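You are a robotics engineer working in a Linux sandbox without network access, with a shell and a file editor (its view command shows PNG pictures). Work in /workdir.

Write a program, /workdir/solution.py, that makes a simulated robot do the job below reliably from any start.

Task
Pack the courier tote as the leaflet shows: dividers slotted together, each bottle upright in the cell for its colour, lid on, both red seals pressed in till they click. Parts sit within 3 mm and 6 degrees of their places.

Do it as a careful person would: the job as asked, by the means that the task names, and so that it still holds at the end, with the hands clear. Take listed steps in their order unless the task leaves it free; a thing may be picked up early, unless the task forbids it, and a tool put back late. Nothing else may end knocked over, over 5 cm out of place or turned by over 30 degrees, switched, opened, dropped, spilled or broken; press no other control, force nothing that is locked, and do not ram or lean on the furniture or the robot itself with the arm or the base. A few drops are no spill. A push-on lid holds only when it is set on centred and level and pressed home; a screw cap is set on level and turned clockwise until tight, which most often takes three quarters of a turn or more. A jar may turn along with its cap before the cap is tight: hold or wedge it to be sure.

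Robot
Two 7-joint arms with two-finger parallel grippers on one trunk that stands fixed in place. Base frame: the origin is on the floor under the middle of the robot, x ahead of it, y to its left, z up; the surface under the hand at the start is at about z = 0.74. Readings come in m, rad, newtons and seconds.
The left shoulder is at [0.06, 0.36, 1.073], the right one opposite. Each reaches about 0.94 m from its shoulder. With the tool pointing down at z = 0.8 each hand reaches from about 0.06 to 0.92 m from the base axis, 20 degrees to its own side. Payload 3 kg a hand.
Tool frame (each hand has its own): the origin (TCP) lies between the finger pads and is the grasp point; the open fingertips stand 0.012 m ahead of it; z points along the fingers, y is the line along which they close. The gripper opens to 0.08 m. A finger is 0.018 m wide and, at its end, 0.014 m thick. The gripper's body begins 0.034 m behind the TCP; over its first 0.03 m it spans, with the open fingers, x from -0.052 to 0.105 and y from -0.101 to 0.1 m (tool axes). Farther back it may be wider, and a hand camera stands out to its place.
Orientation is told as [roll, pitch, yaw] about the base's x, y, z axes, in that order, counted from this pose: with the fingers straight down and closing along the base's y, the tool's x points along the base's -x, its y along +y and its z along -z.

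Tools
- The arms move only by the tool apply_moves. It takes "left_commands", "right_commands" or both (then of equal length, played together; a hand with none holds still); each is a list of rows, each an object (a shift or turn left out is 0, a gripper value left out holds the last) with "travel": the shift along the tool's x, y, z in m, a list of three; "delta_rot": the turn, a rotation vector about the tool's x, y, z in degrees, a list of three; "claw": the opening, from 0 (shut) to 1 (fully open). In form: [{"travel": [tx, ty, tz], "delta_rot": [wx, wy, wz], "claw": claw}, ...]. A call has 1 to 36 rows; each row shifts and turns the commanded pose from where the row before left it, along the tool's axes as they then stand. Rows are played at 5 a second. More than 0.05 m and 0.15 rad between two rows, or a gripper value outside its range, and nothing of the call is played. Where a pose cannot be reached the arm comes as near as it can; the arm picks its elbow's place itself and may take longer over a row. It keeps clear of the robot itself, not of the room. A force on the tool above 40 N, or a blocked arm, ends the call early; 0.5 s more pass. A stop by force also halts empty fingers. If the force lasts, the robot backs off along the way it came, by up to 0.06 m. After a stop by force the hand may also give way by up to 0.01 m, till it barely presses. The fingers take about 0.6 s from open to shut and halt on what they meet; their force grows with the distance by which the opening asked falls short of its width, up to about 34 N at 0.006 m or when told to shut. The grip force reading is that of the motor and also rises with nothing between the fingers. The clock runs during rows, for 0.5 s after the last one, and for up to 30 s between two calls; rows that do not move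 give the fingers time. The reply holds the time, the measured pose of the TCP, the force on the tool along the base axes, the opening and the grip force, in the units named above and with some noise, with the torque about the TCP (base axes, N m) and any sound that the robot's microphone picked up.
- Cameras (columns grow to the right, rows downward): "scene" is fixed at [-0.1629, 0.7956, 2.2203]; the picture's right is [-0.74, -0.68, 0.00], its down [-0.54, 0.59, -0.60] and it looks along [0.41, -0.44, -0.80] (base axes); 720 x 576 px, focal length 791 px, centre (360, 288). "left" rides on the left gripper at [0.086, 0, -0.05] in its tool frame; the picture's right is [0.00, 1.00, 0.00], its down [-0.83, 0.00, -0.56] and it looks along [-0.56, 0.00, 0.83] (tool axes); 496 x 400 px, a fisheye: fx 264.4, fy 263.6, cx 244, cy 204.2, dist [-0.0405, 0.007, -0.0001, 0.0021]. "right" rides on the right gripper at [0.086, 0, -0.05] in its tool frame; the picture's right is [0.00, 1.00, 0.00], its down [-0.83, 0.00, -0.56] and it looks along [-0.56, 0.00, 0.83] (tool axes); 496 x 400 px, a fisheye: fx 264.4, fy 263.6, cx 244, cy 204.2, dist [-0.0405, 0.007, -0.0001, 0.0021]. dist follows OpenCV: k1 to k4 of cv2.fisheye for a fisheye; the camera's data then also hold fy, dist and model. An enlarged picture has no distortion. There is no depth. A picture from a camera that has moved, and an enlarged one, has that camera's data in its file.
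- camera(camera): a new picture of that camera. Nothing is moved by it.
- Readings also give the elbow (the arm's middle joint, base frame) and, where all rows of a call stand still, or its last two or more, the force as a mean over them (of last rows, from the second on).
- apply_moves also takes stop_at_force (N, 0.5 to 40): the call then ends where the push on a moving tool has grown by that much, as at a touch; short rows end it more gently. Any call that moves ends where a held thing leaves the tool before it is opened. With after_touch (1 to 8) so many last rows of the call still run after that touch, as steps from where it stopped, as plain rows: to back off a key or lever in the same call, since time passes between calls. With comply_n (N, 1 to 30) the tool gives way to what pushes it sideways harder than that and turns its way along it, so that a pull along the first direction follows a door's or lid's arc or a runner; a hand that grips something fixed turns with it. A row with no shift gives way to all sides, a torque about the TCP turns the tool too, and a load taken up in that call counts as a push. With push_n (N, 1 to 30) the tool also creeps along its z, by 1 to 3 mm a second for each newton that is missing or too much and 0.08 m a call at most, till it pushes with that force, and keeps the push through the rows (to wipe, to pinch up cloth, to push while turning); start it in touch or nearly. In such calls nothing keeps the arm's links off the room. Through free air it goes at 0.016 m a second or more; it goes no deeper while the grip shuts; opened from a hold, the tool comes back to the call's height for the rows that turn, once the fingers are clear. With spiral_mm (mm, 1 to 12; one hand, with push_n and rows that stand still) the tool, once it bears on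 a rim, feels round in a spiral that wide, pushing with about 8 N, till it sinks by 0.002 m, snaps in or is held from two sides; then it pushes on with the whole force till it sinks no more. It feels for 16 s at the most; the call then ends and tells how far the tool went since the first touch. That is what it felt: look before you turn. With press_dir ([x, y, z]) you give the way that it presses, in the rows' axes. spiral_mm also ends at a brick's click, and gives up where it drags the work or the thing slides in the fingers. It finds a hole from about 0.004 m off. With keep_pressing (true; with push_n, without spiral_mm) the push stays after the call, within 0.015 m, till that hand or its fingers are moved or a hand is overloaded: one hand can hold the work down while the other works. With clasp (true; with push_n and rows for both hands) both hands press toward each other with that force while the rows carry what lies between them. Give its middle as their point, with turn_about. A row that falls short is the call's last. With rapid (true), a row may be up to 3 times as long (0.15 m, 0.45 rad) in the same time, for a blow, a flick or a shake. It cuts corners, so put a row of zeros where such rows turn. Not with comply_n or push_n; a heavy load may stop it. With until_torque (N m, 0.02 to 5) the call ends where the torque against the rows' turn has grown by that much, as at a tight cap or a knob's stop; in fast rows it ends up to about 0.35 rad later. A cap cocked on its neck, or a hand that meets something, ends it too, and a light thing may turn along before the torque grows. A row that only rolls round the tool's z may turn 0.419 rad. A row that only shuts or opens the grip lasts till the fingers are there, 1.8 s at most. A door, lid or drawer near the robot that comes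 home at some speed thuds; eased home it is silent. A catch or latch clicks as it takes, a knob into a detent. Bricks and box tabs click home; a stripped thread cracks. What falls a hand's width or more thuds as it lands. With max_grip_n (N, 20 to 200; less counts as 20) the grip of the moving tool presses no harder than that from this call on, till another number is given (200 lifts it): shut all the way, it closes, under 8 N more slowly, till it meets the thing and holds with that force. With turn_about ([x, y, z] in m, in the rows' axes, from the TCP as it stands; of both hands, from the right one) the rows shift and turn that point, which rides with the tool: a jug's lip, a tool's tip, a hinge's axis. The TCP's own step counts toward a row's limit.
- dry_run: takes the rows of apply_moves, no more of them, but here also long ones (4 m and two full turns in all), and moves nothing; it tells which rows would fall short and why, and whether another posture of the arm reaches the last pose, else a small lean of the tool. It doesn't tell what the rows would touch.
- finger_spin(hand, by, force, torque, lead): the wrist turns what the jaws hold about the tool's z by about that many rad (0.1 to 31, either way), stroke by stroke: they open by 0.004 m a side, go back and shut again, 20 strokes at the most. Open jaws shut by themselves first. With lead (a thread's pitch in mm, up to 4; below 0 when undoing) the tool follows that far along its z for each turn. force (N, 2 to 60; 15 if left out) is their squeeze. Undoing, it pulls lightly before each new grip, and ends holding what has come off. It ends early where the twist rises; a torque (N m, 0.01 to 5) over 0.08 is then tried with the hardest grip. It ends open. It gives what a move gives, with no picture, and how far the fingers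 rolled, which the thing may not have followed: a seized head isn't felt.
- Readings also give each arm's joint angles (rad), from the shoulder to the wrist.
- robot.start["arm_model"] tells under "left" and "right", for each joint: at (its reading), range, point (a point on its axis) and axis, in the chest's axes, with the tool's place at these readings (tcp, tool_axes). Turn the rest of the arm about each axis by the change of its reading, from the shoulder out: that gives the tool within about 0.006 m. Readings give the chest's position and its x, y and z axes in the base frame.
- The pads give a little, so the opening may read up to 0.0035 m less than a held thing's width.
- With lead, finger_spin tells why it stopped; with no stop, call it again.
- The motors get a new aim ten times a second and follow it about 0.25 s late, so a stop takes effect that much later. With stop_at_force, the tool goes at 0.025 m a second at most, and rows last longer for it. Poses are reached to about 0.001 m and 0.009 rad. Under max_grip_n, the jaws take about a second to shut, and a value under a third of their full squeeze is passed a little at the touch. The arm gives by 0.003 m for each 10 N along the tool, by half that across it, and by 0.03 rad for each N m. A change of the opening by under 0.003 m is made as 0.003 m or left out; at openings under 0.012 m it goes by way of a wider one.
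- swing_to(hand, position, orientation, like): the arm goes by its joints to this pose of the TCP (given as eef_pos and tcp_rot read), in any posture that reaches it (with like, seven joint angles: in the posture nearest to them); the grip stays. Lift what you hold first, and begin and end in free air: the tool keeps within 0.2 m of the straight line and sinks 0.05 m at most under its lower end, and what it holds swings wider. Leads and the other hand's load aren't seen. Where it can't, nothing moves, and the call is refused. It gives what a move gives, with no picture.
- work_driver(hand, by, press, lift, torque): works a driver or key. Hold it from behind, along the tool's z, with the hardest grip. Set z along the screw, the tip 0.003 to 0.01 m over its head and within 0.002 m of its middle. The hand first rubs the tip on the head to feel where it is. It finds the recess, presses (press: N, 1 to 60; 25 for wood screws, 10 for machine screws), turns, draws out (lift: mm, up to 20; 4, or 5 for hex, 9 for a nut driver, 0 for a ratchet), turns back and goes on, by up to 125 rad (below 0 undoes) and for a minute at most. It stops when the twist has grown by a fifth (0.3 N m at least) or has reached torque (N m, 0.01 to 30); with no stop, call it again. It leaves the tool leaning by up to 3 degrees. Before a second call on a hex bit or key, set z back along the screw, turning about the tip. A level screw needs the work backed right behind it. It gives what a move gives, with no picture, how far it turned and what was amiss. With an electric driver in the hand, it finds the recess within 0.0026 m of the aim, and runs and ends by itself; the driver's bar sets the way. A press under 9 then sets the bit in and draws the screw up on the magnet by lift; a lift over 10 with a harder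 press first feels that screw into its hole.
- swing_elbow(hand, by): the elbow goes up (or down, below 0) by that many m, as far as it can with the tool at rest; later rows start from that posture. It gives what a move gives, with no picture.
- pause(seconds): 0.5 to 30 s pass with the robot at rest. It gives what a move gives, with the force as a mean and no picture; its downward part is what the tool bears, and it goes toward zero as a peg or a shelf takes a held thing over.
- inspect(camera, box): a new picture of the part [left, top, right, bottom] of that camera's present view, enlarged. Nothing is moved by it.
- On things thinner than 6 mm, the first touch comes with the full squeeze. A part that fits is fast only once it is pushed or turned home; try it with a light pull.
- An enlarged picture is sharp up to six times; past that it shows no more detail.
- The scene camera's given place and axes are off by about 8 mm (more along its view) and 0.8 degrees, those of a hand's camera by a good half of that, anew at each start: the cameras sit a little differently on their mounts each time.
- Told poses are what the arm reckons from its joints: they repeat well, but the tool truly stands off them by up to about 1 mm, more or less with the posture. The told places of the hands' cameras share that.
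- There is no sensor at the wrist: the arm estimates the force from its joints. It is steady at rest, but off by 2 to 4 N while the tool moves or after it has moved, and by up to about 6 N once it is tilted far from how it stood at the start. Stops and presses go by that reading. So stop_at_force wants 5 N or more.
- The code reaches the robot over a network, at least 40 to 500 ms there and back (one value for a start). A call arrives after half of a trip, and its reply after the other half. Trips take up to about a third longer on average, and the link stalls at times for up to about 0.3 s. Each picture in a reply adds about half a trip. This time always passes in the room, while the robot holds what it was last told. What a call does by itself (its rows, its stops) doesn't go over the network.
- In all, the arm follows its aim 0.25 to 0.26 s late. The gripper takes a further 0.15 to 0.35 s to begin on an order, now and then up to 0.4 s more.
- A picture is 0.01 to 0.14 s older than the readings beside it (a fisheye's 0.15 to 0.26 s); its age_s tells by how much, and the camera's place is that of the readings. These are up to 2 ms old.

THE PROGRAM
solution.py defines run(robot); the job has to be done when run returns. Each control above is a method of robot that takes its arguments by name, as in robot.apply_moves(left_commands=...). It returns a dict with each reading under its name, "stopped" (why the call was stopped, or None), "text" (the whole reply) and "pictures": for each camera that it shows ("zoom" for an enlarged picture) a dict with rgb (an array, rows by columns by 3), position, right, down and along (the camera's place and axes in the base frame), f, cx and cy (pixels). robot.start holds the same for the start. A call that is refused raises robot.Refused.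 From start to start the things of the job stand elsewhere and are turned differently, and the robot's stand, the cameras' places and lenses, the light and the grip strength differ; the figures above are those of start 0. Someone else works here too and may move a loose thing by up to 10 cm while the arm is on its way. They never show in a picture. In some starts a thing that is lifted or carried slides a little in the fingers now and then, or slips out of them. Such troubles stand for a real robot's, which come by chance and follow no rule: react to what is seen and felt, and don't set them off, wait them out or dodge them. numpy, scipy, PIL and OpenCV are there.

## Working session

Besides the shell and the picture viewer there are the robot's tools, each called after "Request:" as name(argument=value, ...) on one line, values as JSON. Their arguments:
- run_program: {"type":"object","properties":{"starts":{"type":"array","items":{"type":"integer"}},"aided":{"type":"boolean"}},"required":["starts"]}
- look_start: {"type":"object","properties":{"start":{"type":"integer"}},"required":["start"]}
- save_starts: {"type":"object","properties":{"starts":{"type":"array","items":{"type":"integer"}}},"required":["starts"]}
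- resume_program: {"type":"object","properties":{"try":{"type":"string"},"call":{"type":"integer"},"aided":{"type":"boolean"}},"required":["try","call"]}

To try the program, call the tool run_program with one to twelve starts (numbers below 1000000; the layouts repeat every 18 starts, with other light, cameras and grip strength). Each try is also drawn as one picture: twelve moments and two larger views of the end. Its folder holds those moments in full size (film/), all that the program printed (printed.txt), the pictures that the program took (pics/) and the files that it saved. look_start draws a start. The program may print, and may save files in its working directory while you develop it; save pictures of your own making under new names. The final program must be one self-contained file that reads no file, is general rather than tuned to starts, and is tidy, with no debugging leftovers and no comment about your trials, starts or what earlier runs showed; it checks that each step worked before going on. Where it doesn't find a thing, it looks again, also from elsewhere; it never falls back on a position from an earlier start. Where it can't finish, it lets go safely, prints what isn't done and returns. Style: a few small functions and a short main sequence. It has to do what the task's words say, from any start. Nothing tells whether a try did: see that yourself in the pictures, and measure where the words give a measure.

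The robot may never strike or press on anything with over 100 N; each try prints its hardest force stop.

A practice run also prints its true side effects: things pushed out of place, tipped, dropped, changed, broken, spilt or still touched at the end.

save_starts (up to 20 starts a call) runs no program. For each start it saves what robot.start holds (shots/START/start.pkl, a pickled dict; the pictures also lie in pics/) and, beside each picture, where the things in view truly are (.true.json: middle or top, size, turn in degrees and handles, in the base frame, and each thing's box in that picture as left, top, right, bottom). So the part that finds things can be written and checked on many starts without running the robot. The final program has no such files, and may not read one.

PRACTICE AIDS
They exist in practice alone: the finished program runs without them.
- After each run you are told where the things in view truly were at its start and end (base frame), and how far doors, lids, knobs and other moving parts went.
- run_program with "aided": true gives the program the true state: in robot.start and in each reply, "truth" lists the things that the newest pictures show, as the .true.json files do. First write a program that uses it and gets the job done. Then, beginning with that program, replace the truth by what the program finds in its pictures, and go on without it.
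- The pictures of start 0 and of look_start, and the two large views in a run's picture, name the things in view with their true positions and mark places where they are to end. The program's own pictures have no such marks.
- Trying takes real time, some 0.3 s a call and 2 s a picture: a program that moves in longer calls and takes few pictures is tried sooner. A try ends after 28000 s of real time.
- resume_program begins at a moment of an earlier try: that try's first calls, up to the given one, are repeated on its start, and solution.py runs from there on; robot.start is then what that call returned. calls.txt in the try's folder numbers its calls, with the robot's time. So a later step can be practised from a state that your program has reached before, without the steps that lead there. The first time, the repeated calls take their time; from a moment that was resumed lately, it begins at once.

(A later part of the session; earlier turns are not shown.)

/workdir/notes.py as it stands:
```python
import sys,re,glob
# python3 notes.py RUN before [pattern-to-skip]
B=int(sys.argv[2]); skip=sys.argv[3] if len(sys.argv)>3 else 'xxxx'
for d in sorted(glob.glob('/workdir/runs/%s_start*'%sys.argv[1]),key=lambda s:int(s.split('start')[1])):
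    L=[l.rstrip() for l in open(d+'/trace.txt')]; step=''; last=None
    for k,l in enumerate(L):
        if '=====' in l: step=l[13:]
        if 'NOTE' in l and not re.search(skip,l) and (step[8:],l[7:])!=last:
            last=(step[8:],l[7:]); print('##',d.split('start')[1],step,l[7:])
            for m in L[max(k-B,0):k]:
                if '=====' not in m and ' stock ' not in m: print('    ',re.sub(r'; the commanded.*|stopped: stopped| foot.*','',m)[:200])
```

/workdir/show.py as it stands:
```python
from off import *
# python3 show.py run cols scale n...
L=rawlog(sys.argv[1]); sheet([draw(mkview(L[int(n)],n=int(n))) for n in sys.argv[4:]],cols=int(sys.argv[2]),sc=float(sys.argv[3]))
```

```bash
cd /workdir && grep -n "missed the seal" runs/011_start30/trace.txt | head; grep -n "" runs/011_start30/trace.txt | awk -F: '$1>0' | tail -150 | cut -c1-260 | head -90
```

```text
205:1220.0 NOTE the fingers missed the seal
213:1310.0 NOTE the fingers missed the seal
221:1392.0 NOTE the fingers missed the seal
229:1481.6 NOTE the fingers missed the seal
237:1570.7 NOTE the fingers missed the seal
245:1658.6 NOTE the fingers missed the seal
96: 572.8 measure #68 orange bottle [541.6, 213.2, 740.0] yaw 0.00 moved [0.7, -0.2, 0.0] 0.00 seen 0.91 TRUE orange bottle [542.0, 213.0, 783.0] yaw 117.0 tilt 0 z [0.74, 0.827]
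97: 579.0 measure #69 orange bottle [541.8, 213.1, 740.0] yaw 0.00 moved [0.1, -0.1, 0.0] 0.00 seen 0.93 TRUE orange bottle [542.0, 213.0, 783.0] yaw 117.0 tilt 0 z [0.74, 0.827]
98: 585.6 gripped #70 [541.6, 213.4, 829.3] y-119.6 p0.0 r0.3 w 20.6 expect [541.7, 213.2, 803.5] top 827.1 TRUE orange bottle [541.0, 214.0, 784.0] yaw 117.0 tilt 0 z [0.74, 0.827]
99: 595.0 measure #71 tote [677.5, 150.9, 740.0] yaw 86.89 moved [0.1, 0.3, 0.0] -0.03 seen 0.99 TRUE courier tote [678.0, 151.0, 789.0] yaw -93.0 tilt 0 z [0.74, 0.838]
100: 595.0 brought #72 [654.1, 176.6, 949.0] y-3.6 p0.0 r0.1 w 20.6 expect [654.2, 176.7, 923.2] top 946.7 TRUE orange bottle [654.0, 177.0, 903.0] yaw -127.0 tilt 0 z [0.859, 0.947]
101: 607.8   call 345 apply_moves stopped: stopped in row 6 (left hand): the force on the tool changed by as much as was asked; the commanded pose now li []
102: 607.8 lowered off [0.1, -0.5, 0.2] [0.01, 0.06, 0.11] F [0.0, -0.2, 1.3]
103: 617.1 measure #73 tote [677.2, 150.6, 740.0] yaw 86.93 moved [-0.2, -0.3, 0.0] 0.04 seen 0.69 TRUE courier tote [678.0, 151.0, 789.0] yaw -93.0 tilt 0 z [0.74, 0.838]
104: 617.1 measure #73 orange bottle [653.0, 176.8, 744.0] yaw -3.07 moved [-0.6, -0.1, 0.0] 0.00 seen 0.67 TRUE orange bottle [653.0, 177.0, 787.0] yaw -127.0 tilt 0 z [0.744, 0.831]
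105: 617.1 off_centre [0.6 0.1 0. ]
106: 617.1 ===== call 350 pack_bottle ('purple', -25.0, 25.0)
107: 617.1 plan right purple bottle score 2.89 [845.7, -177.7, 828.6] y15.0 p-18.0 r0.0 -> [648.5, 127.1, 832.6] y-3.1 p-18.0 r0.0
108: 627.4 measure #74 purple bottle [848.4, -176.8, 740.0] yaw 0.00 moved [0.3, 0.3, 0.0] 0.00 seen 0.93 TRUE purple bottle [849.0, -178.0, 783.0] yaw 54.0 tilt 0 z [0.74, 0.827]
109: 633.7 measure #75 purple bottle [848.3, -176.9, 740.0] yaw 0.00 moved [-0.0, -0.1, 0.0] 0.00 seen 0.92 TRUE purple bottle [849.0, -178.0, 783.0] yaw 54.0 tilt 0 z [0.74, 0.827]
110: 640.2 gripped #76 [845.9, -177.3, 829.4] y14.8 p-17.7 r0.0 w 20.6 expect [848.3, -176.7, 803.5] top 827.0 TRUE purple bottle [849.0, -177.0, 784.0] yaw 54.0 tilt 1 z [0.74, 0.827]
111: 648.3 measure #77 tote [677.0, 152.2, 740.0] yaw 86.82 moved [-0.2, 1.6, 0.0] -0.11 seen 0.95 TRUE courier tote [678.0, 151.0, 789.0] yaw -93.0 tilt 0 z [0.74, 0.838]
112: 648.3 brought #78 [647.9, 126.7, 947.7] y-2.8 p-17.6 r-0.2 w 20.6 expect [650.3, 126.5, 921.8] top 945.3 TRUE purple bottle [651.0, 126.0, 902.0] yaw 37.0 tilt 1 z [0.858, 0.946]
113: 661.0 lowered off [0.1, 0.7, -0.4] [-0.03, -0.06, 0.23] F [1.3, -1.4, 4.6]
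114: 664.9 NOTE the right camera can't get close enough
115: 715.6 stock [('rack', [0.691, 0.406, 0.753], 0.98), ('lid', [0.816, 0.113, 0.757], 1.0), ('pink bottle', [0.623, -0.081, 0.804], 0.97), ('purple bottle', [0.651, 0.129, 0.808], 0.55), ('seal', [0.458, 0.253, 0.748], 0.98), ('seal', [0.494, 0.324, 0.748], 
116: 715.6 ===== call 419 pack_bottle ('purple', -25.0, 25.0)
117: 729.8 measure #99 tote [677.2, 150.7, 740.0] yaw 86.95 moved [-0.2, -0.0, 0.0] 0.04 seen 0.64 TRUE courier tote [678.0, 151.0, 789.0] yaw -93.0 tilt 0 z [0.74, 0.838]
118: 729.8 measure #99 purple bottle [650.6, 128.2, 744.0] yaw 0.04 moved [-0.2, -0.7, 0.0] 0.00 seen 0.79 TRUE purple bottle [651.0, 128.0, 787.0] yaw 36.0 tilt 0 z [0.744, 0.831]
119: 729.8 off_centre [ 0.3 -1.1  0. ]
120: 732.9 measure #100 tote [677.5, 150.6, 740.0] yaw 87.00 moved [0.3, -0.1, 0.0] 0.04 seen 0.59 TRUE courier tote [678.0, 151.0, 789.0] yaw -93.0 tilt 0 z [0.74, 0.838]
121: 732.9 measure #100 purple bottle [650.9, 128.2, 744.0] yaw 0.08 moved [0.1, 0.1, 0.0] 0.00 seen 0.70 TRUE purple bottle [651.0, 128.0, 787.0] yaw 36.0 tilt 0 z [0.744, 0.831]
122: 732.9 off_centre [ 0.2 -1.2  0. ]
123: 732.9 ===== call 425 pack_bottle ('pink', -75.0, 25.0)
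124: 732.9 plan left pink bottle score 3.24 [626.7, -77.7, 829.0] y-135.0 p0.0 r0.0 -> [652.3, 80.3, 833.0] y-138.0 p0.0 r0.0
125: 738.0 measure #101 pink bottle [624.0, -82.1, 740.0] yaw 0.00 moved [0.8, -0.9, 0.0] 0.00 seen 1.00 TRUE pink bottle [624.0, -82.0, 783.0] yaw 120.0 tilt 0 z [0.74, 0.827]
126: 744.5 measure #102 pink bottle [623.9, -82.3, 740.0] yaw 0.00 moved [-0.1, -0.2, 0.0] 0.00 seen 0.99 TRUE pink bottle [624.0, -82.0, 783.0] yaw 120.0 tilt 0 z [0.74, 0.827]
127: 751.4 gripped #103 [627.6, -78.8, 828.6] y-135.0 p0.1 r-0.1 w 20.6 expect [624.0, -82.3, 803.5] top 827.0 TRUE pink bottle [624.0, -82.0, 784.0] yaw 120.0 tilt 0 z [0.74, 0.827]
128: 753.4   call 439 apply_moves stopped: stopped in row 5 (left hand): the held thing left the tool; the commanded pose is now the measured one []
129: 753.4 NOTE the part slipped out of the fingers
130: 805.6 stock [('rack', [0.691, 0.406, 0.753], 0.95), ('lid', [0.816, 0.113, 0.757], 0.99), ('pink bottle', [0.624, -0.081, 0.804], 0.94), ('seal', [0.458, 0.253, 0.748], 0.98), ('seal', [0.494, 0.324, 0.748], 0.95)]
131: 805.6 ===== call 480 pack_bottle ('pink', -75.0, 25.0)
132: 805.6 plan left pink bottle score 3.24 [627.1, -77.7, 829.0] y-135.0 p0.0 r0.0 -> [652.2, 80.4, 833.0] y-138.1 p0.0 r0.0
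133: 820.7 measure #124 pink bottle [624.4, -82.0, 740.0] yaw 0.00 moved [0.8, -0.8, 0.0] 0.00 seen 1.00 TRUE pink bottle [624.0, -82.0, 783.0] yaw 123.0 tilt 0 z [0.74, 0.827]
134: 827.1 measure #125 pink bottle [624.2, -82.4, 740.0] yaw 0.00 moved [-0.2, -0.3, 0.0] 0.00 seen 0.94 TRUE pink bottle [624.0, -82.0, 783.0] yaw 123.0 tilt 0 z [0.74, 0.827]
135: 833.8 gripped #126 [626.6, -78.8, 829.3] y-135.0 p-0.3 r0.3 w 20.9 expect [623.7, -82.0, 803.5] top 827.1 TRUE pink bottle [624.0, -82.0, 784.0] yaw 123.0 tilt 1 z [0.74, 0.827]
136: 841.2 measure #127 tote [677.6, 151.2, 740.0] yaw 86.96 moved [0.2, 0.6, 0.0] 0.01 seen 0.81 TRUE courier tote [678.0, 151.0, 789.0] yaw -93.0 tilt 0 z [0.74, 0.838]
137: 841.2 brought #128 [651.4, 80.2, 949.0] y-137.9 p-0.2 r-0.2 w 20.9 expect [648.1, 77.5, 923.2] top 946.7 TRUE pink bottle [648.0, 78.0, 904.0] yaw 121.0 tilt 0 z [0.86, 0.947]
138: 854.1   call 505 apply_moves stopped: stopped in row 5 (left hand): the force on the tool changed by as much as was asked; the commanded pose now li []
139: 854.1 lowered off [0.1, 0.1, -0.1] [-0.04, -0.0, -0.17] F [0.9, -0.9, 1.5]
140: 861.2 measure #129 tote [677.3, 150.9, 740.0] yaw 86.99 moved [-0.3, -0.3, 0.0] 0.03 seen 0.46 TRUE courier tote [678.0, 151.0, 789.0] yaw -93.0 tilt 0 z [0.74, 0.838]
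141: 861.2 measure #129 pink bottle [652.2, 81.7, 744.0] yaw -138.01 moved [3.8, 4.4, 0.0] 0.00 seen 0.23 TRUE pink bottle [649.0, 78.0, 787.0] yaw 120.0 tilt 0 z [0.744, 0.831]
142: 861.2 NOTE the pink bottle is not where it was
143: 908.3 stock [('rack', [0.691, 0.405, 0.753], 0.94), ('lid', [0.817, 0.113, 0.757], 1.0), ('pink bottle', [0.734, 0.238, 0.771], 0.54), ('seal', [0.458, 0.253, 0.748], 0.96), ('seal', [0.495, 0.323, 0.748], 0.96)]
144: 908.3 ===== call 548 pack_bottle ('pink', -75.0, 25.0)
145: 908.3 NOTE no hand can bring the pink bottle to its place
146: 980.5 stock [('rack', [0.691, 0.406, 0.753], 0.93), ('lid', [0.816, 0.113, 0.757], 1.0), ('seal', [0.494, 0.325, 0.748], 0.97), ('seal', [0.458, 0.254, 0.748], 0.96)]
147: 980.5 ===== call 590 pack_bottle ('pink', -75.0, 25.0)
148: 980.5 NOTE the part is not to be seen
149:1051.0 stock [('rack', [0.691, 0.406, 0.753], 0.97), ('lid', [0.816, 0.113, 0.757], 1.0), ('pink bottle', [0.649, 0.077, 0.808], 0.52), ('seal', [0.459, 0.252, 0.748], 0.96), ('seal', [0.494, 0.324, 0.748], 0.93)]
150:1051.0 ===== call 630 pack_bottle ('pink', -75.0, 25.0)
151:1064.0 measure #194 tote [677.0, 150.5, 740.0] yaw 86.87 moved [-0.4, -0.2, 0.0] -0.05 seen 0.42 TRUE courier tote [678.0, 151.0, 789.0] yaw -93.0 tilt 0 z [0.74, 0.838]
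152:1064.0 measure #194 pink bottle [648.0, 77.1, 744.0] yaw -0.05 moved [-1.0, 0.4, 0.0] 0.00 seen 0.36 TRUE pink bottle [649.0, 78.0, 787.0] yaw 120.0 tilt 0 z [0.744, 0.831]
153:1064.0 off_centre [ 0.  -0.1  0. ]
154:1067.0 measure #195 tote [677.1, 150.5, 740.0] yaw 86.90 moved [0.1, -0.0, 0.0] 0.03 seen 0.40 TRUE courier tote [678.0, 151.0, 789.0] yaw -93.0 tilt 0 z [0.74, 0.838]
155:1067.0 measure #195 pink bottle [648.0, 77.0, 744.0] yaw -0.03 moved [-0.1, 0.0, 0.0] 0.00 seen 0.31 TRUE pink bottle [649.0, 78.0, 787.0] yaw 120.0 tilt 0 z [0.744, 0.831]
156:1067.0 off_centre [ 0.1 -0.1  0. ]
157:1067.0 ===== call 636 close_lid ()
158:1067.0 plan left lid score 2.74 [815.6, 113.5, 764.6] y-180.8 p12.0 r0.0 -> [677.7, 150.4, 856.6] y-3.1 p12.0 r-0.0
159:1073.2 measure #196 tote [677.6, 150.7, 740.0] yaw 86.90 moved [0.5, 0.2, 0.0] 0.00 seen 0.96 TRUE courier tote [678.0, 151.0, 789.0] yaw -93.0 tilt 0 z [0.74, 0.838]
160:1081.0 measure #197 lid [816.6, 113.3, 740.0] yaw 89.13 moved [0.4, -0.2, 0.0] -0.06 seen 1.00 TRUE tote lid [817.0, 114.0, 753.0] yaw -91.0 tilt 0 z [0.74, 0.767]
161:1087.1 measure #198 lid [816.6, 113.2, 740.0] yaw 89.13 moved [-0.0, -0.0, 0.0] -0.00 seen 1.00 TRUE tote lid [817.0, 114.0, 753.0] yaw -91.0 tilt 0 z [0.74, 0.767]
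162:1094.1 gripped #199 [815.7, 113.1, 764.3] y-180.8 p12.2 r-0.3 w 69.6 expect [816.6, 113.2, 756.8] top 767.2 TRUE tote lid [817.0, 113.0, 754.0] yaw -91.0 tilt 0 z [0.74, 0.767]
163:1105.6 brought #200 [678.7, 151.6, 906.4] y-3.3 p12.3 r-0.1 w 69.6 expect [677.8, 151.6, 899.0] top 909.2 TRUE tote lid [677.0, 152.0, 896.0] yaw 87.0 tilt 0 z [0.882, 0.91]
164:1113.3   call 661 apply_moves stopped: stopped in row 6 (left hand): the force on the tool changed by as much as was asked; the commanded pose now li []
165:1113.3 lowered off [0.6, 0.1, -0.1] [-0.11, 0.0, -0.29] F [0.8, 0.1, 1.6]
166:1126.1   call 667 apply_moves stopped: stopped in row 11 (left hand): the force on the tool changed by as much as was asked; the commanded pose now l []
167:1126.1 pressed off [0.8, -0.4, 0.2] [0.0, 0.29, -0.11] F [-0.1, -1.0, -0.1]
168:1127.7 pushed 15 [0.6785 0.1502 0.8712] [-5.2, 0.0, 14.2] 0.0
169:right_joint angles: [0.089, -0.452, -0.668, 2.515, -0.328, 1.014, -0.353]
170:right_elbow: [-0.0149, -0.4179, 1.386]
171:left joints allow a turn about the tool's z of: [3.491, -2.618]
172:chest position: [-0.0007, 0.0001, 1.0731]
173:chest axes: [[1.0, 0.0, 0.0005], [0.0, 1.0, 0.0001], [-0.0005, -0.0001, 1.0]]
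174:1127.7 ===== call 668 press_seal (113,)
175:1131.0 measure #201 lid [677.8, 150.3, 832.0] yaw 86.66 moved [0.3, -0.4, 0.0] -0.24 seen 1.00 TRUE tote lid [678.0, 151.0, 845.0] yaw 87.0 tilt 0 z [0.832, 0.859]
176:1131.0 plan left seal score 4.40 [457.3, 242.5, 756.4] y-113.1 p42.0 r0.0 -> [684.9, 271.5, 859.0] y-93.3 p-48.0 r0.0
177:1136.4 measure #202 lid [677.5, 150.6, 832.0] yaw 86.67 moved [-0.3, 0.3, 0.0] 0.01 seen 1.00 TRUE tote lid [678.0, 151.0, 845.0] yaw 87.0 tilt 0 z [0.832, 0.859]
178:1141.1 measure #203 seal [458.3, 243.9, 748.0] yaw 67.02 moved [0.2, -0.4, 0.0] 0.16 seen 0.82 TRUE red seal [462.0, 254.0, 748.0] yaw -113.0 tilt 91 z [0.74, 0.756]
179:1147.2 measure #204 seal [458.5, 244.3, 748.0] yaw 66.86 moved [0.2, 0.3, 0.0] -0.16 seen 0.91 TRUE red seal [462.0, 254.0, 748.0] yaw -113.0 tilt 91 z [0.74, 0.756]
180:1153.7 gripped #205 [457.4, 242.7, 756.1] y-113.2 p41.8 r-0.4 w 14.5 expect [458.7, 252.2, 748.0] top 756.0 TRUE red seal [462.0, 254.0, 748.0] yaw -46.0 tilt 91 z [0.74, 0.757]
181:1163.0 brought #206 [685.1, 271.8, 900.2] y-93.6 p-48.3 r0.1 w 14.4 expect [684.6, 263.7, 888.4] top 906.4 TRUE red seal [684.0, 264.0, 888.0] yaw 85.0 tilt 1 z [0.87, 0.906]
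182:1169.9 lowered off [-0.2, 0.5, 1.0] [-0.35, 0.05, 0.11] F [2.0, 0.1, 0.4]
183:1178.4 measure #207 lid [677.7, 150.0, 832.0] yaw 86.65 moved [0.2, -0.6, 0.0] -0.02 seen 0.97 TRUE tote lid [678.0, 151.0, 845.0] yaw 87.0 tilt 0 z [0.832, 0.859]
184:1188.2   call 704 apply_moves stopped: stopped in row 13 (left hand): the force on the tool changed by as much as was asked; the commanded pose now l []
185:1188.2 pressed off [0.6, 0.4, 1.8] [0.27, -0.06, 0.11] F [1.3, -1.1, 2.0]
```

```bash
cd /workdir && sed -n 186,225p runs/011_start30/trace.txt | cut -c1-300
```

```text
1189.8 pushed 22 [0.6858 0.2637 0.8705] [-1.9, -2.0, 21.9] : 0.1
right_joint angles: [0.089, -0.452, -0.667, 2.515, -0.328, 1.014, -0.353]
right_elbow: [-0.0149, -0.4179, 1.386]
left joints allow a turn about the tool's z of: [3.491, -2.618]
chest position: [-0.0007, -0.0, 1.0731]
chest axes: [[1.0, 0.0, 0.0005], [0.0, 1.0, 0.0002], [-0.0005, -0.0002, 1.0]]
1191.3   call 706 apply_moves stopped: None ['heard: snap']
1191.3 pushed 26 [0.6854 0.2637 0.8694] [-5.6, -2.1, 24.7] nt angles: [0.087, -0.452, -0.667, 2.515, -0.328, 1.014, -0.353]
right_elbow: [-0.0149, -0.4179, 1.386]
left joints allow a turn about the tool's z of: [3.491, -2.618]
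chest position: [-0.0007, -0.0001, 1.0729]
chest axes: [[1.0, 0.0, 0.0007], [0.0, 1.0, 0.0002], [-0.0007, -0.0002, 1.0]]
heard: snap
1191.3 ===== call 706 press_seal (-113,)
1195.0 measure #208 lid [677.7, 150.4, 832.0] yaw 86.60 moved [-0.0, 0.4, 0.0] -0.05 seen 0.97 TRUE tote lid [678.0, 151.0, 845.0] yaw 87.0 tilt 0 z [0.832, 0.859]
1195.0 plan left seal score 4.08 [482.9, 324.3, 756.4] y-173.7 p42.0 r0.0 -> [663.0, 40.2, 859.0] y-18.4 p-48.0 r0.0
1198.6 measure #209 lid [677.8, 150.5, 832.0] yaw 86.60 moved [0.1, 0.1, 0.0] -0.00 seen 0.97 TRUE tote lid [678.0, 151.0, 845.0] yaw 87.0 tilt 0 z [0.832, 0.859]
1207.8 measure #210 seal [485.9, 323.7, 748.0] yaw 5.75 moved [1.0, -0.8, 0.0] -0.51 seen 0.89 TRUE red seal [495.0, 325.0, 748.0] yaw -174.0 tilt 91 z [0.74, 0.756]
1213.4 measure #211 seal [485.7, 323.6, 748.0] yaw 5.66 moved [-0.2, -0.1, 0.0] -0.09 seen 0.85 TRUE red seal [495.0, 325.0, 748.0] yaw -174.0 tilt 91 z [0.74, 0.756]
1220.0 NOTE the fingers missed the seal
1274.6 stock [('rack', [0.691, 0.405, 0.753], 0.94), ('seal', [0.494, 0.321, 0.748], 0.95)]
1274.6 ===== call 767 press_seal (-113,)
1284.4 measure #234 lid [677.7, 150.3, 832.0] yaw 86.60 moved [0.4, -0.4, 0.0] -0.03 seen 0.97 TRUE tote lid [678.0, 151.0, 845.0] yaw 87.0 tilt 0 z [0.832, 0.859]
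1284.4 plan left seal score 4.08 [482.9, 320.4, 756.4] y-173.9 p42.0 r0.0 -> [662.9, 40.2, 859.0] y-18.4 p-48.0 r0.0
1287.9 measure #235 lid [677.9, 150.7, 832.0] yaw 86.62 moved [0.3, 0.4, 0.0] 0.01 seen 0.97 TRUE tote lid [678.0, 151.0, 845.0] yaw 87.0 tilt 0 z [0.832, 0.859]
1296.3 measure #236 seal [486.2, 319.9, 748.0] yaw 5.47 moved [1.3, -0.8, 0.0] -0.60 seen 0.94 TRUE red seal [496.0, 321.0, 748.0] yaw -86.0 tilt 91 z [0.737, 0.759]
1302.0 measure #237 seal [486.1, 319.9, 748.0] yaw 5.42 moved [-0.1, -0.0, 0.0] -0.05 seen 0.91 TRUE red seal [496.0, 321.0, 748.0] yaw -86.0 tilt 91 z [0.737, 0.759]
1310.0 NOTE the fingers missed the seal
1358.5 stock [('rack', [0.691, 0.405, 0.753], 0.93), ('seal', [0.497, 0.317, 0.748], 0.92)]
1358.5 ===== call 823 press_seal (-113,)
1368.0 measure #257 lid [677.8, 150.4, 832.0] yaw 86.61 moved [0.3, -0.2, 0.0] -0.01 seen 0.97 TRUE tote lid [678.0, 151.0, 845.0] yaw 87.0 tilt 0 z [0.832, 0.859]
1368.0 plan left seal score 4.08 [485.4, 317.3, 756.4] y-175.7 p42.0 r0.0 -> [663.1, 40.3, 859.0] y-18.4 p-48.0 r0.0
1371.5 measure #258 lid [677.8, 150.4, 832.0] yaw 86.60 moved [0.0, -0.0, 0.0] -0.00 seen 0.97 TRUE tote lid [678.0, 151.0, 845.0] yaw 87.0 tilt 0 z [0.832, 0.859]
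1379.8 measure #259 seal [487.7, 317.2, 748.0] yaw 4.53 moved [0.3, -0.2, 0.0] 0.21 seen 0.96 TRUE red seal [497.0, 318.0, 748.0] yaw -87.0 tilt 91 z [0.737, 0.759]
1385.1 measure #260 seal [487.7, 317.2, 748.0] yaw 4.54 moved [-0.1, -0.1, 0.0] 0.01 seen 0.91 TRUE red seal [497.0, 318.0, 748.0] yaw -87.0 tilt 91 z [0.737, 0.759]
1392.0 NOTE the fingers missed the seal
1446.8 stock [('rack', [0.691, 0.406, 0.753], 0.96), ('seal', [0.496, 0.318, 0.748], 0.93)]
1446.8 ===== call 886 press_seal (-113,)
1457.1 measure #285 lid [677.8, 150.6, 832.0] yaw 86.60 moved [0.7, -0.2, 0.0] 0.00 seen 0.97 TRUE tote lid [678.0, 151.0, 845.0] yaw 87.0 tilt 0 z [0.832, 0.859]
1457.1 plan left seal score 4.08 [484.8, 318.2, 756.4] y-174.6 p42.0 r0.0 -> [663.1, 40.4, 859.0] y-18.4 p-48.0 r0.0
```

```bash
cd /workdir && python3 notes.py 011 8 'slipped|close enough' | cut -c1-230 | grep -v "joint angles\|_elbow\|chest\|joints allow" | head -130
```

```text
## 19 call 169 pack_bottle ('pink', 75.0, -25.0) NOTE the pink bottle is not where it was
      289.2 measure #38 pink bottle [349.3, -83.3, 740.0] yaw 0.00 moved [-0.2, 0.0, 0.0] 0.00 seen 0.99 TRUE pink bottle [349.0, -83.0, 783.0] yaw -97.0 tilt 0 z [0.74, 0.827]
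      294.9 gripped #39 [345.4, -86.0, 828.9] y-149.7 p-0.1 r0.0 w 20.4 expect [349.5, -83.6, 803.5] top 827.0 TRUE pink bottle [350.0, -83.0, 784.0] yaw -97.0 tilt 0 z [0.74, 0.827]
      301.8 measure #40 tote [609.7, -43.7, 740.0] yaw 103.17 moved [0.4, -1.4, 0.0] 0.04 seen 0.98 TRUE courier tote [610.0, -43.0, 789.0] yaw 103.0 tilt 0 z [0.74, 0.838]
      301.8 brought #41 [613.9, 32.2, 947.4] y-122.0 p-0.2 r0.0 w 20.4 expect [616.4, 36.2, 922.0] top 945.5 TRUE pink bottle [617.0, 37.0, 902.0] yaw -70.0 tilt 0 z [0.858, 0.946]
      312.8   call 194 apply_moves  in row 5 (left hand): the force on the tool changed by as much as was asked
      312.8 lowered off [0.6, -0.8, 0.1] [0.13, 0.23, -0.17] F [-0.6, 0.6, -1.1]
      319.0 measure #42 tote [609.9, -43.2, 740.0] yaw 103.23 moved [0.2, 0.5, 0.0] 0.06 seen 0.99 TRUE courier tote [610.0, -43.0, 789.0] yaw 103.0 tilt 0 z [0.74, 0.838]
      319.0 measure #42 pink bottle [617.1, 34.2, 744.0] yaw -121.77 moved [0.1, -1.3, 0.0] 0.00 seen 0.38 TRUE pink bottle [617.0, 35.0, 787.0] yaw -69.0 tilt 0 z [0.744, 0.831]
## 19 call 525 pack_bottle ('pink', -75.0, 25.0) NOTE the pink bottle is not where it was
      797.5 measure #143 pink bottle [696.9, -253.0, 740.0] yaw 0.00 moved [0.0, 0.1, 0.0] 0.00 seen 0.94 TRUE pink bottle [697.0, -253.0, 783.0] yaw -97.0 tilt 0 z [0.74, 0.827]
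      803.0 gripped #144 [702.4, -252.2, 828.3] y0.1 p0.3 r-0.1 w 20.8 expect [696.9, -252.3, 803.5] top 827.0 TRUE pink bottle [697.0, -253.0, 784.0] yaw -97.0 tilt 0 z [0.74, 0.827]
      810.1 measure #145 tote [610.3, -42.8, 740.0] yaw 103.57 moved [-0.4, -0.2, 0.0] -0.03 seen 0.83 TRUE courier tote [610.0, -43.0, 789.0] yaw 103.0 tilt 0 z [0.74, 0.838]
      810.1 brought #146 [607.7, -116.6, 947.9] y58.6 p0.2 r0.0 w 20.8 expect [604.9, -121.2, 923.1] top 946.6 TRUE pink bottle [605.0, -122.0, 903.0] yaw -38.0 tilt 0 z [0.859, 0.946]
      821.6   call 550 apply_moves  in row 6 (right hand): the force on the tool changed by as much as was asked
      821.6 lowered off [-0.1, 0.4, 0.1] [0.05, -0.06, 0.0] F [-0.3, 0.6, 0.3]
      828.8 measure #147 tote [610.8, -42.9, 740.0] yaw 103.64 moved [0.5, -0.1, 0.0] 0.08 seen 0.93 TRUE courier tote [610.0, -43.0, 789.0] yaw 103.0 tilt 0 z [0.74, 0.838]
      828.8 measure #147 pink bottle [604.6, -121.8, 744.0] yaw 58.64 moved [0.4, -0.1, 0.0] 0.00 seen 0.44 TRUE pink bottle [604.0, -121.0, 787.0] yaw -38.0 tilt 0 z [0.744, 0.831]
## 20 call 170 pack_bottle ('pink', 75.0, -25.0) NOTE the pink bottle is not where it was
      338.6 measure #38 pink bottle [562.4, -40.8, 740.0] yaw 0.00 moved [0.4, 0.5, 0.0] 0.00 seen 0.99 TRUE pink bottle [562.0, -41.0, 783.0] yaw -151.0 tilt 0 z [0.74, 0.827]
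      345.3 measure #39 pink bottle [562.1, -41.0, 740.0] yaw 0.00 moved [-0.3, -0.2, 0.0] 0.00 seen 0.93 TRUE pink bottle [562.0, -41.0, 783.0] yaw -151.0 tilt 0 z [0.74, 0.827]
      352.4 gripped #40 [558.5, -43.9, 829.6] y-135.2 p0.1 r0.0 w 20.7 expect [561.7, -40.7, 803.5] top 827.0 TRUE pink bottle [562.0, -41.0, 784.0] yaw -151.0 tilt 0 z [0.74, 0.827]
      360.6 measure #41 tote [688.5, 76.1, 740.0] yaw 89.19 moved [0.5, 0.8, 0.0] -0.08 seen 0.94 TRUE courier tote [689.0, 76.0, 789.0] yaw 89.0 tilt 0 z [0.74, 0.838]
      360.6 brought #42 [711.0, 146.7, 949.2] y-135.8 p0.3 r0.1 w 20.7 expect [714.5, 149.9, 923.1] top 946.7 TRUE pink bottle [714.0, 150.0, 903.0] yaw -152.0 tilt 1 z [0.859, 0.947]
      374.4 lowered off [0.4, -0.8, -0.3] [-0.09, 0.06, -0.23] F [0.6, -1.4, 5.1]
      382.6 measure #43 tote [689.0, 76.4, 740.0] yaw 89.10 moved [0.5, 0.2, 0.0] -0.08 seen 0.97 TRUE courier tote [689.0, 76.0, 789.0] yaw 89.0 tilt 0 z [0.74, 0.838]
      382.6 measure #43 pink bottle [709.3, 152.7, 744.0] yaw -135.90 moved [-5.9, 1.8, 0.0] 0.00 seen 0.24 TRUE pink bottle [715.0, 150.0, 787.0] yaw -152.0 tilt 0 z [0.744, 0.831]
## 20 call 729 press_seal (-113,) NOTE the seal did not go in
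     right_gripper_width: 0.0239
     right_gripper_force: 0.0
     the left tool went since the first touch: [-0.0002, -0.0009, -0.0034]
## 21 call 170 pack_bottle ('pink', 75.0, -25.0) NOTE the pink bottle is not where it was
      278.9 measure #38 pink bottle [587.7, -92.6, 740.0] yaw 0.00 moved [0.1, -0.6, 0.0] 0.00 seen 1.00 TRUE pink bottle [588.0, -92.0, 783.0] yaw 61.0 tilt 0 z [0.74, 0.827]
      284.5 measure #39 pink bottle [587.8, -92.6, 740.0] yaw 0.00 moved [0.1, -0.1, 0.0] 0.00 seen 0.98 TRUE pink bottle [588.0, -92.0, 783.0] yaw 61.0 tilt 0 z [0.74, 0.827]
      289.9 gripped #40 [583.6, -95.8, 828.5] y-135.0 p-0.3 r0.2 w 20.8 expect [587.3, -92.4, 803.5] top 827.0 TRUE pink bottle [587.0, -92.0, 784.0] yaw 61.0 tilt 0 z [0.74, 0.827]
      296.7 measure #41 tote [695.5, 46.6, 740.0] yaw 94.45 moved [-0.4, -0.2, 0.0] -0.22 seen 0.93 TRUE courier tote [696.0, 47.0, 789.0] yaw -85.0 tilt 0 z [0.74, 0.838]
      296.7 brought #42 [712.6, 119.9, 948.0] y-130.4 p0.0 r0.0 w 20.8 expect [716.0, 123.9, 923.0] top 946.5 TRUE pink bottle [716.0, 124.0, 903.0] yaw 66.0 tilt 0 z [0.86, 0.947]
      307.7 lowered off [0.7, -0.1, -0.3] [-0.14, -0.11, -0.11] F [-1.2, 1.8, 5.0]
      314.5 measure #43 tote [696.9, 46.5, 740.0] yaw 94.13 moved [1.4, -0.1, 0.0] -0.32 seen 0.99 TRUE courier tote [697.0, 47.0, 789.0] yaw -86.0 tilt 0 z [0.74, 0.838]
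      314.5 measure #43 pink bottle [716.0, 122.1, 744.0] yaw -130.87 moved [-0.4, -1.0, 0.0] 0.00 seen 0.47 TRUE pink bottle [716.0, 123.0, 787.0] yaw 65.0 tilt 0 z [0.744, 0.831]
## 23 call 528 pack_bottle ('pink', -75.0, 25.0) NOTE the pink bottle is not where it was
      984.4 off_centre [ 2.7 -5.5  0. ]
      984.4 plan left pink bottle score 3.76 [637.4, 148.0, 833.0] y-60.0 p0.0 r0.0 -> [637.4, 148.0, 833.0] y-60.0 p0.0 r0.0
      990.5 measure #136 tote [573.8, 177.7, 740.0] yaw 168.11 moved [-0.5, -0.3, 0.0] -0.01 seen 0.85 TRUE courier tote [574.0, 178.0, 789.0] yaw -12.0 tilt 0 z [0.74, 0.838]
     1003.0 gripped #137 [636.5, 147.7, 832.8] y-60.0 p-0.1 r0.1 w 20.4 expect [639.2, 143.2, 807.5] top 831.0 TRUE pink bottle [641.0, 139.0, 788.0] yaw 46.0 tilt 1 z [0.744, 0.831]
     1008.9   call 548 apply_moves  in row 6 (left hand): the force on the tool changed by as much as was asked
     1008.9 lowered off [1.0, -0.6, 0.2] [-0.0, 0.23, -0.34] F [-0.6, 0.6, 1.6]
     1017.5 measure #138 tote [575.6, 177.9, 740.0] yaw 168.52 moved [1.7, 0.2, 0.0] 0.42 seen 0.98 TRUE courier tote [575.0, 178.0, 789.0] yaw -11.0 tilt 0 z [0.74, 0.838]
     1017.5 measure #138 pink bottle [638.9, 138.2, 744.0] yaw -59.57 moved [-5.2, -0.3, 0.0] 0.00 seen 0.41 TRUE pink bottle [645.0, 135.0, 787.0] yaw 49.0 tilt 0 z [0.744, 0.831]
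## 24 call 169 pack_bottle ('pink', 75.0, -25.0) NOTE the pink bottle is not where it was
      288.7 measure #38 pink bottle [688.9, 110.4, 740.0] yaw 0.00 moved [-0.1, -0.2, 0.0] 0.00 seen 0.96 TRUE pink bottle [689.0, 110.0, 783.0] yaw 177.0 tilt 0 z [0.74, 0.827]
      294.4 gripped #39 [686.2, 106.3, 828.8] y-120.0 p0.2 r-0.4 w 20.9 expect [688.4, 110.7, 803.5] top 827.1 TRUE pink bottle [689.0, 110.0, 784.0] yaw 177.0 tilt 0 z [0.74, 0.827]
      300.8 measure #40 tote [571.0, 36.3, 740.0] yaw 91.24 moved [-0.5, -0.1, 0.0] -0.06 seen 0.99 TRUE courier tote [572.0, 36.0, 789.0] yaw -89.0 tilt 0 z [0.74, 0.838]
      300.8 brought #41 [592.4, 108.4, 947.6] y-133.8 p-0.2 r-0.2 w 20.9 expect [595.5, 111.9, 922.2] top 945.8 TRUE pink bottle [596.0, 112.0, 903.0] yaw 163.0 tilt 1 z [0.859, 0.946]
      312.3   call 194 apply_moves  in row 5 (left hand): the force on the tool changed by as much as was asked
      312.3 lowered off [0.0, -0.5, 0.0] [0.03, -0.06, -0.29] F [0.1, -0.3, 0.7]
      318.8 measure #42 tote [571.7, 36.7, 740.0] yaw 91.35 moved [0.7, 0.4, 0.0] 0.10 seen 1.00 TRUE courier tote [572.0, 36.0, 789.0] yaw -89.0 tilt 0 z [0.74, 0.838]
      318.8 measure #42 pink bottle [594.9, 111.2, 744.0] yaw -133.65 moved [-0.1, -1.1, 0.0] 0.00 seen 0.45 TRUE pink bottle [595.0, 111.0, 787.0] yaw 163.0 tilt 0 z [0.744, 0.831]
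## 24 call 591 press_seal (-113,) NOTE the seal is not where it was
      938.1 measure #145 seal [541.2, 295.7, 748.0] yaw 51.93 moved [-0.0, 0.0, 0.0] 0.04 seen 0.92 TRUE red seal [548.0, 303.0, 748.0] yaw -128.0 tilt 91 z [0.74, 0.756]
      944.0 gripped #146 [541.3, 296.7, 754.2] y-128.2 p-9.0 r0.3 w 14.6 expect [544.2, 301.7, 748.1] top 756.1 TRUE red seal [547.0, 304.0, 748.0] yaw -54.0 tilt 91 z [0.74, 0.757]
      952.9 brought #147 [554.8, -227.5, 804.8] y-44.9 p-9.2 r0.1 w 14.6 expect [550.8, -223.5, 798.7] top 806.7 TRUE red seal [548.0, -221.0, 799.0] yaw 34.0 tilt 91 z [0.791, 0.808]
      958.6 lowered off [0.3, -0.5, -0.4] [0.08, -0.11, 0.11] F [-0.5, 0.5, 2.5]
      961.6 plan right seal score 3.88 [557.4, -229.4, 756.4] y-45.0 p42.0 r-0.0 -> [566.1, -79.7, 859.0] y16.7 p-48.0 r0.0
      972.5 measure #148 lid [571.1, 35.5, 832.0] yaw 91.66 moved [0.2, -0.1, 0.0] -0.03 seen 0.91 TRUE tote lid [572.0, 36.0, 845.0] yaw -88.0 tilt 0 z [0.832, 0.859]
      977.4 measure #149 seal [557.6, -227.2, 748.0] yaw 134.96 moved [1.6, 0.8, 0.0] -0.04 seen 0.98 TRUE red seal [551.0, -220.0, 748.0] yaw 43.0 tilt 91 z [0.738, 0.758]
      982.7 measure #150 seal [557.6, -227.2, 748.0] yaw 134.96 moved [-0.0, -0.0, 0.0] -0.00 seen 0.49 TRUE red seal [607.0, -328.0, 748.0] yaw -61.0 tilt 91 z [0.738, 0.758]
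## 24 call 671 press_seal (-113,) NOTE the left arm did not get to its place
     1049.0 measure #173 seal [598.3, -332.7, 748.0] yaw 29.01 moved [-0.1, -0.1, 0.0] -0.10 seen 0.98 TRUE red seal [607.0, -328.0, 748.0] yaw -61.0 tilt 91 z [0.738, 0.758]
     1054.8 measure #174 seal [597.9, -332.9, 748.0] yaw 29.01 moved [-0.3, -0.2, 0.0] -0.00 seen 0.93 TRUE red seal [607.0, -328.0, 748.0] yaw -61.0 tilt 91 z [0.738, 0.758]
     1060.5 gripped #175 [597.5, -333.0, 753.5] y28.6 p0.2 r0.4 w 14.5 expect [604.9, -331.1, 748.0] top 756.0 TRUE red seal [607.0, -328.0, 748.0] yaw -61.0 tilt 91 z [0.738, 0.759]
     1068.3 brought #176 [460.1, -229.5, 802.9] y44.8 p0.4 r-0.2 w 14.5 expect [465.0, -224.7, 797.4] top 805.4 TRUE red seal [468.0, -222.0, 798.0] yaw -45.0 tilt 90 z [0.788, 0.808]
     1074.0   call 696 apply_moves  in row 5 (right hand): the force on the tool changed by as much as was asked
     1074.0 lowered off [0.3, -0.6, -0.5] [-0.14, 0.12, 0.23] F [-0.9, 1.4, 1.0]
     1076.9 plan left seal score 3.64 [458.6, -229.4, 756.4] y-135.0 p42.0 r0.0 -> [566.6, -74.6, 859.0] y-13.3 p-48.0 r0.0
     1086.1 measure #177 lid [571.5, 36.2, 832.0] yaw 91.70 moved [0.0, -0.2, 0.0] -0.02 seen 0.97 TRUE tote lid [572.0, 36.0, 845.0] yaw -88.0 tilt 0 z [0.832, 0.859]
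## 25 call 172 pack_bottle ('pink', 75.0, -25.0) NOTE the pink bottle is not where it was
      269.4 measure #41 pink bottle [530.9, 18.3, 740.0] yaw 0.00 moved [-0.0, 0.1, 0.0] 0.00 seen 0.94 TRUE pink bottle [531.0, 18.0, 783.0] yaw 3.0 tilt 0 z [0.74, 0.827]
      274.5 gripped #42 [527.4, 14.6, 829.4] y-135.0 p-0.3 r-0.3 w 20.8 expect [530.8, 18.3, 803.5] top 827.1 TRUE pink bottle [531.0, 18.0, 784.0] yaw 3.0 tilt 0 z [0.74, 0.827]
      280.4 measure #43 tote [630.5, 2.1, 740.0] yaw 94.26 moved [0.5, 0.8, 0.0] -0.26 seen 0.98 TRUE courier tote [631.0, 2.0, 789.0] yaw -86.0 tilt 0 z [0.74, 0.838]
      280.4 brought #44 [645.8, 74.8, 949.3] y-130.6 p0.0 r0.2 w 20.8 expect [649.3, 78.7, 923.4] top 947.0 TRUE pink bottle [649.0, 78.0, 904.0] yaw 8.0 tilt 0 z [0.86, 0.947]
      291.0   call 197 apply_moves  in row 5 (left hand): the force on the tool changed by as much as was asked
      291.0 lowered off [0.1, -0.1, 0.1] [0.16, -0.11, 0.29] F [0.8, 2.0, 2.3]
      297.0 measure #45 tote [630.8, 2.1, 740.0] yaw 94.30 moved [0.3, -0.0, 0.0] 0.04 seen 1.00 TRUE courier tote [631.0, 2.0, 789.0] yaw -86.0 tilt 0 z [0.74, 0.838]
      297.0 measure #45 pink bottle [650.4, 78.0, 744.0] yaw -130.70 moved [0.2, -0.7, 0.0] 0.00 seen 0.36 TRUE pink bottle [650.0, 78.0, 787.0] yaw 8.0 tilt 0 z [0.744, 0.831]
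## 26 call 443 press_seal (113,) NOTE the seal is not where it was
      642.3 measure #92 lid [507.2, -97.5, 832.0] yaw 163.32 moved [-0.7, -0.2, 0.0] -0.03 seen 0.85 TRUE tote lid [507.0, -97.0, 845.0] yaw -17.0 tilt 0 z [0.832, 0.859]
      642.3 plan left seal score 2.98 [664.5, 124.2, 756.5] y5.3 p36.0 r-0.0 -> [401.4, -57.0, 858.8] y-106.7 p-54.0 r0.0
      650.8 measure #93 lid [507.2, -96.4, 832.0] yaw 163.63 moved [0.1, 1.1, 0.0] 0.31 seen 1.00 TRUE tote lid [507.0, -97.0, 845.0] yaw -17.0 tilt 0 z [0.832, 0.859]
      656.5 measure #94 seal [661.8, 125.3, 748.0] yaw -174.05 moved [-0.9, 1.2, 0.0] 0.64 seen 0.89 TRUE red seal [652.0, 124.0, 748.0] yaw 6.0 tilt 91 z [0.74, 0.756]
      661.3 measure #95 seal [661.8, 125.3, 748.0] yaw -174.05 moved [-0.0, 0.0, 0.0] 0.00 seen 0.45 TRUE red seal [717.0, 95.0, 748.0] yaw -162.0 tilt 91 z [0.737, 0.759]
## 26 call 496 press_seal (113,) NOTE the seal is not in its hole
      742.2 plan right seal score 3.93 [509.4, -325.4, 756.4] y-45.0 p42.0 r-0.0 -> [391.5, -68.5, 859.0] y28.6 p-48.0 r0.0
      752.4 measure #118 lid [507.2, -97.7, 832.0] yaw 163.30 moved [-0.1, -1.3, 0.0] -0.26 seen 0.84 TRUE tote lid [507.0, -97.0, 845.0] yaw -17.0 tilt 0 z [0.832, 0.859]
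      757.2 measure #119 seal [506.5, -326.0, 748.0] yaw 135.12 moved [-1.5, -2.0, 0.0] 0.12 seen 1.00 TRUE red seal [499.0, -318.0, 748.0] yaw -134.0 tilt 91 z [0.737, 0.76]
      762.5 measure #120 seal [506.6, -326.2, 748.0] yaw 135.39 moved [0.2, -0.2, 0.0] 0.27 seen 0.97 TRUE red seal [499.0, -318.0, 748.0] yaw -134.0 tilt 91 z [0.737, 0.76]
      767.9 gripped #121 [508.2, -327.8, 756.6] y-44.5 p42.2 r0.2 w 14.8 expect [502.1, -321.8, 748.0] top 756.0 TRUE red seal [499.0, -318.0, 748.0] yaw -133.0 tilt 91 z [0.737, 0.76]
      778.3 brought #122 [392.1, -70.1, 898.0] y28.3 p-47.9 r-0.3 w 14.5 expect [399.7, -66.1, 885.9] top 903.9 TRUE red seal [400.0, -66.0, 883.0] yaw -109.0 tilt 0 z [0.865, 0.901]
      783.9 lowered off [0.3, 0.0, -0.3] [0.0, -0.07, -0.4] F [-0.3, 1.5, 0.3]
      790.1 measure #123 lid [507.1, -97.5, 832.0] yaw 163.40 moved [-0.1, 0.2, 0.0] 0.09 seen 0.80 TRUE tote lid [507.0, -97.0, 845.0] yaw -16.0 tilt 0 z [0.832, 0.859]
## 28 call 447 press_seal (113,) NOTE the seal is not where it was
      824.9 measure #94 lid [525.0, 56.0, 832.0] yaw 156.13 moved [0.9, 0.0, 0.0] -0.01 seen 1.00 TRUE tote lid [524.0, 56.0, 845.0] yaw 156.0 tilt 0 z [0.832, 0.859]
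      824.9 plan left seal score 4.40 [586.0, 441.0, 753.5] y-3.2 p0.0 r0.0 -> [460.0, -132.0, 753.5] y-135.0 p0.0 r0.0
      836.9 measure #95 seal [586.3, 441.1, 748.0] yaw 177.25 moved [0.3, 0.1, 0.0] 0.49 seen 0.98 TRUE red seal [576.0, 442.0, 748.0] yaw -3.0 tilt 91 z [0.74, 0.756]
      843.4 measure #96 seal [586.3, 441.1, 748.0] yaw 177.25 moved [0.0, -0.0, 0.0] 0.00 seen 0.49 TRUE red seal [661.0, 471.0, 748.0] yaw 149.0 tilt 91 z [0.738, 0.758]
## 29 call 171 pack_bottle ('pink', 75.0, -25.0) NOTE the pink bottle is not where it was
      273.7 measure #40 pink bottle [400.1, -178.6, 740.0] yaw 0.00 moved [0.0, -0.1, 0.0] 0.00 seen 0.97 TRUE pink bottle [401.0, -178.0, 783.0] yaw -98.0 tilt 0 z [0.74, 0.827]
      279.2 gripped #41 [395.7, -181.0, 828.3] y-150.1 p-0.2 r0.3 w 20.5 expect [400.2, -178.7, 803.5] top 827.1 TRUE pink bottle [401.0, -178.0, 784.0] yaw -98.0 tilt 0 z [0.74, 0.827]
      286.5 measure #42 tote [422.3, -4.6, 740.0] yaw 150.02 moved [-0.6, 0.2, 0.0] 0.23 seen 0.93 TRUE courier tote [423.0, -4.0, 789.0] yaw -30.0 tilt 0 z [0.74, 0.838]
      286.5 brought #43 [370.8, 49.5, 948.2] y-75.0 p-0.3 r0.1 w 20.5 expect [369.6, 54.3, 923.4] top 946.9 TRUE pink bottle [370.0, 55.0, 903.0] yaw -23.0 tilt 0 z [0.859, 0.947]
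      297.0   call 196 apply_moves  in row 5 (left hand): the force on the tool changed by as much as was asked
      297.0 lowered off [0.3, -0.8, 0.3] [-0.13, -0.29, 0.0] F [-0.4, 0.7, 1.2]
      304.2 measure #44 tote [422.7, -4.7, 740.0] yaw 149.99 moved [0.4, -0.1, 0.0] -0.03 seen 1.00 TRUE courier tote [423.0, -4.0, 789.0] yaw -30.0 tilt 0 z [0.74, 0.838]
      304.2 measure #44 pink bottle [373.9, 47.7, 744.0] yaw -75.01 moved [3.6, -6.8, 0.0] 0.00 seen 0.41 TRUE pink bottle [370.0, 54.0, 787.0] yaw -23.0 tilt 0 z [0.744, 0.831]
## 29 call 376 pack_bottle ('green', 75.0, 25.0) NOTE the tote is not where it was
      559.6 measure #100 green bottle [612.0, -416.9, 740.0] yaw 0.00 moved [0.9, 0.0, 0.0] 0.00 seen 0.95 TRUE green bottle [610.0, -416.0, 783.0] yaw -7.0 tilt 0 z [0.74, 0.827]
      564.9 measure #101 green bottle [611.7, -416.8, 740.0] yaw 0.00 moved [-0.3, 0.2, 0.0] 0.00 seen 0.95 TRUE green bottle [610.0, -416.0, 783.0] yaw -7.0 tilt 0 z [0.74, 0.827]
      570.2 gripped #102 [617.2, -417.2, 828.9] y0.1 p-0.1 r-0.2 w 20.9 expect [611.7, -417.3, 803.5] top 827.0 TRUE green bottle [610.0, -417.0, 784.0] yaw -7.0 tilt 0 z [0.74, 0.827]
      578.0 measure #103 tote [423.8, -3.8, 740.0] yaw 149.94 moved [0.0, -0.0, 0.0] 0.11 seen 0.87 TRUE courier tote [423.0, -4.0, 789.0] yaw -30.0 tilt 0 z [0.74, 0.838]
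      578.0 brought #104 [352.8, 13.8, 948.8] y14.6 p-0.1 r0.1 w 20.9 expect [347.5, 12.5, 923.4] top 946.9 TRUE green bottle [347.0, 12.0, 903.0] yaw 7.0 tilt 1 z [0.86, 0.947]
      588.8   call 401 apply_moves  in row 6 (right hand): the force on the tool changed by as much as was asked
      588.8 lowered off [0.2, -0.0, 0.2] [-0.04, -0.17, -0.17] F [-0.4, -0.4, 1.1]
      597.6 measure #105 tote [423.3, -4.0, 740.0] yaw 149.85 moved [-0.5, -0.2, 0.0] -0.09 seen 0.49 TRUE courier tote [423.0, -4.0, 789.0] yaw -30.0 tilt 0 z [0.74, 0.838]
## 29 call 441 pack_bottle ('green', 75.0, 25.0) NOTE the green bottle is not where it was
      597.6 NOTE the tote is not where it was
      649.4 measure #122 tote [422.8, -4.5, 740.0] yaw 149.98 moved [-0.6, -0.2, 0.0] 0.11 seen 1.00 TRUE courier tote [423.0, -4.0, 789.0] yaw -30.0 tilt 0 z [0.74, 0.838]
      649.4 measure #122 green bottle [345.4, 11.7, 744.0] yaw 0.11 moved [-1.8, 0.3, 0.0] 0.00 seen 0.62 TRUE green bottle [346.0, 12.0, 787.0] yaw 7.0 tilt 0 z [0.744, 0.831]
      649.4 off_centre [-0.  -0.3  0. ]
      651.7 measure #123 tote [422.5, -4.7, 740.0] yaw 149.99 moved [-0.3, -0.2, 0.0] 0.01 seen 0.99 TRUE courier tote [423.0, -4.0, 789.0] yaw -30.0 tilt 0 z [0.74, 0.838]
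      651.7 measure #123 green bottle [350.8, 10.1, 744.0] yaw 0.12 moved [5.7, -1.4, 0.0] 0.00 seen 0.41 TRUE green bottle [346.0, 12.0, 787.0] yaw 7.0 tilt 0 z [0.744, 0.831]
```

```bash
cd /workdir && ls runs/011_start30; sed -n 716,732p runs/011_start30/calls.txt | cut -c1-400; python3 show.py 011_start30 4 0.7 210 211 212 213 236 237 238 239
```

```text
calls.txt
film
film.png
log.pkl
pics
printed.txt
solution.py
trace.txt
716 1208.0 s inspect
717 1210.0 s apply_moves
718 1212.0 s apply_moves
719 1213.4 s pause
720 1213.7 s inspect
721 1215.9 s apply_moves
722 1217.2 s apply_moves
723 1218.6 s apply_moves
724 1220.0 s apply_moves
725 1221.4 s pause
726 1221.7 s camera
727 1223.2 s pause
728 1223.5 s camera
729 1230.1 s apply_moves
730 1232.7 s apply_moves
731 1234.1 s pause
732 1234.4 s camera
```

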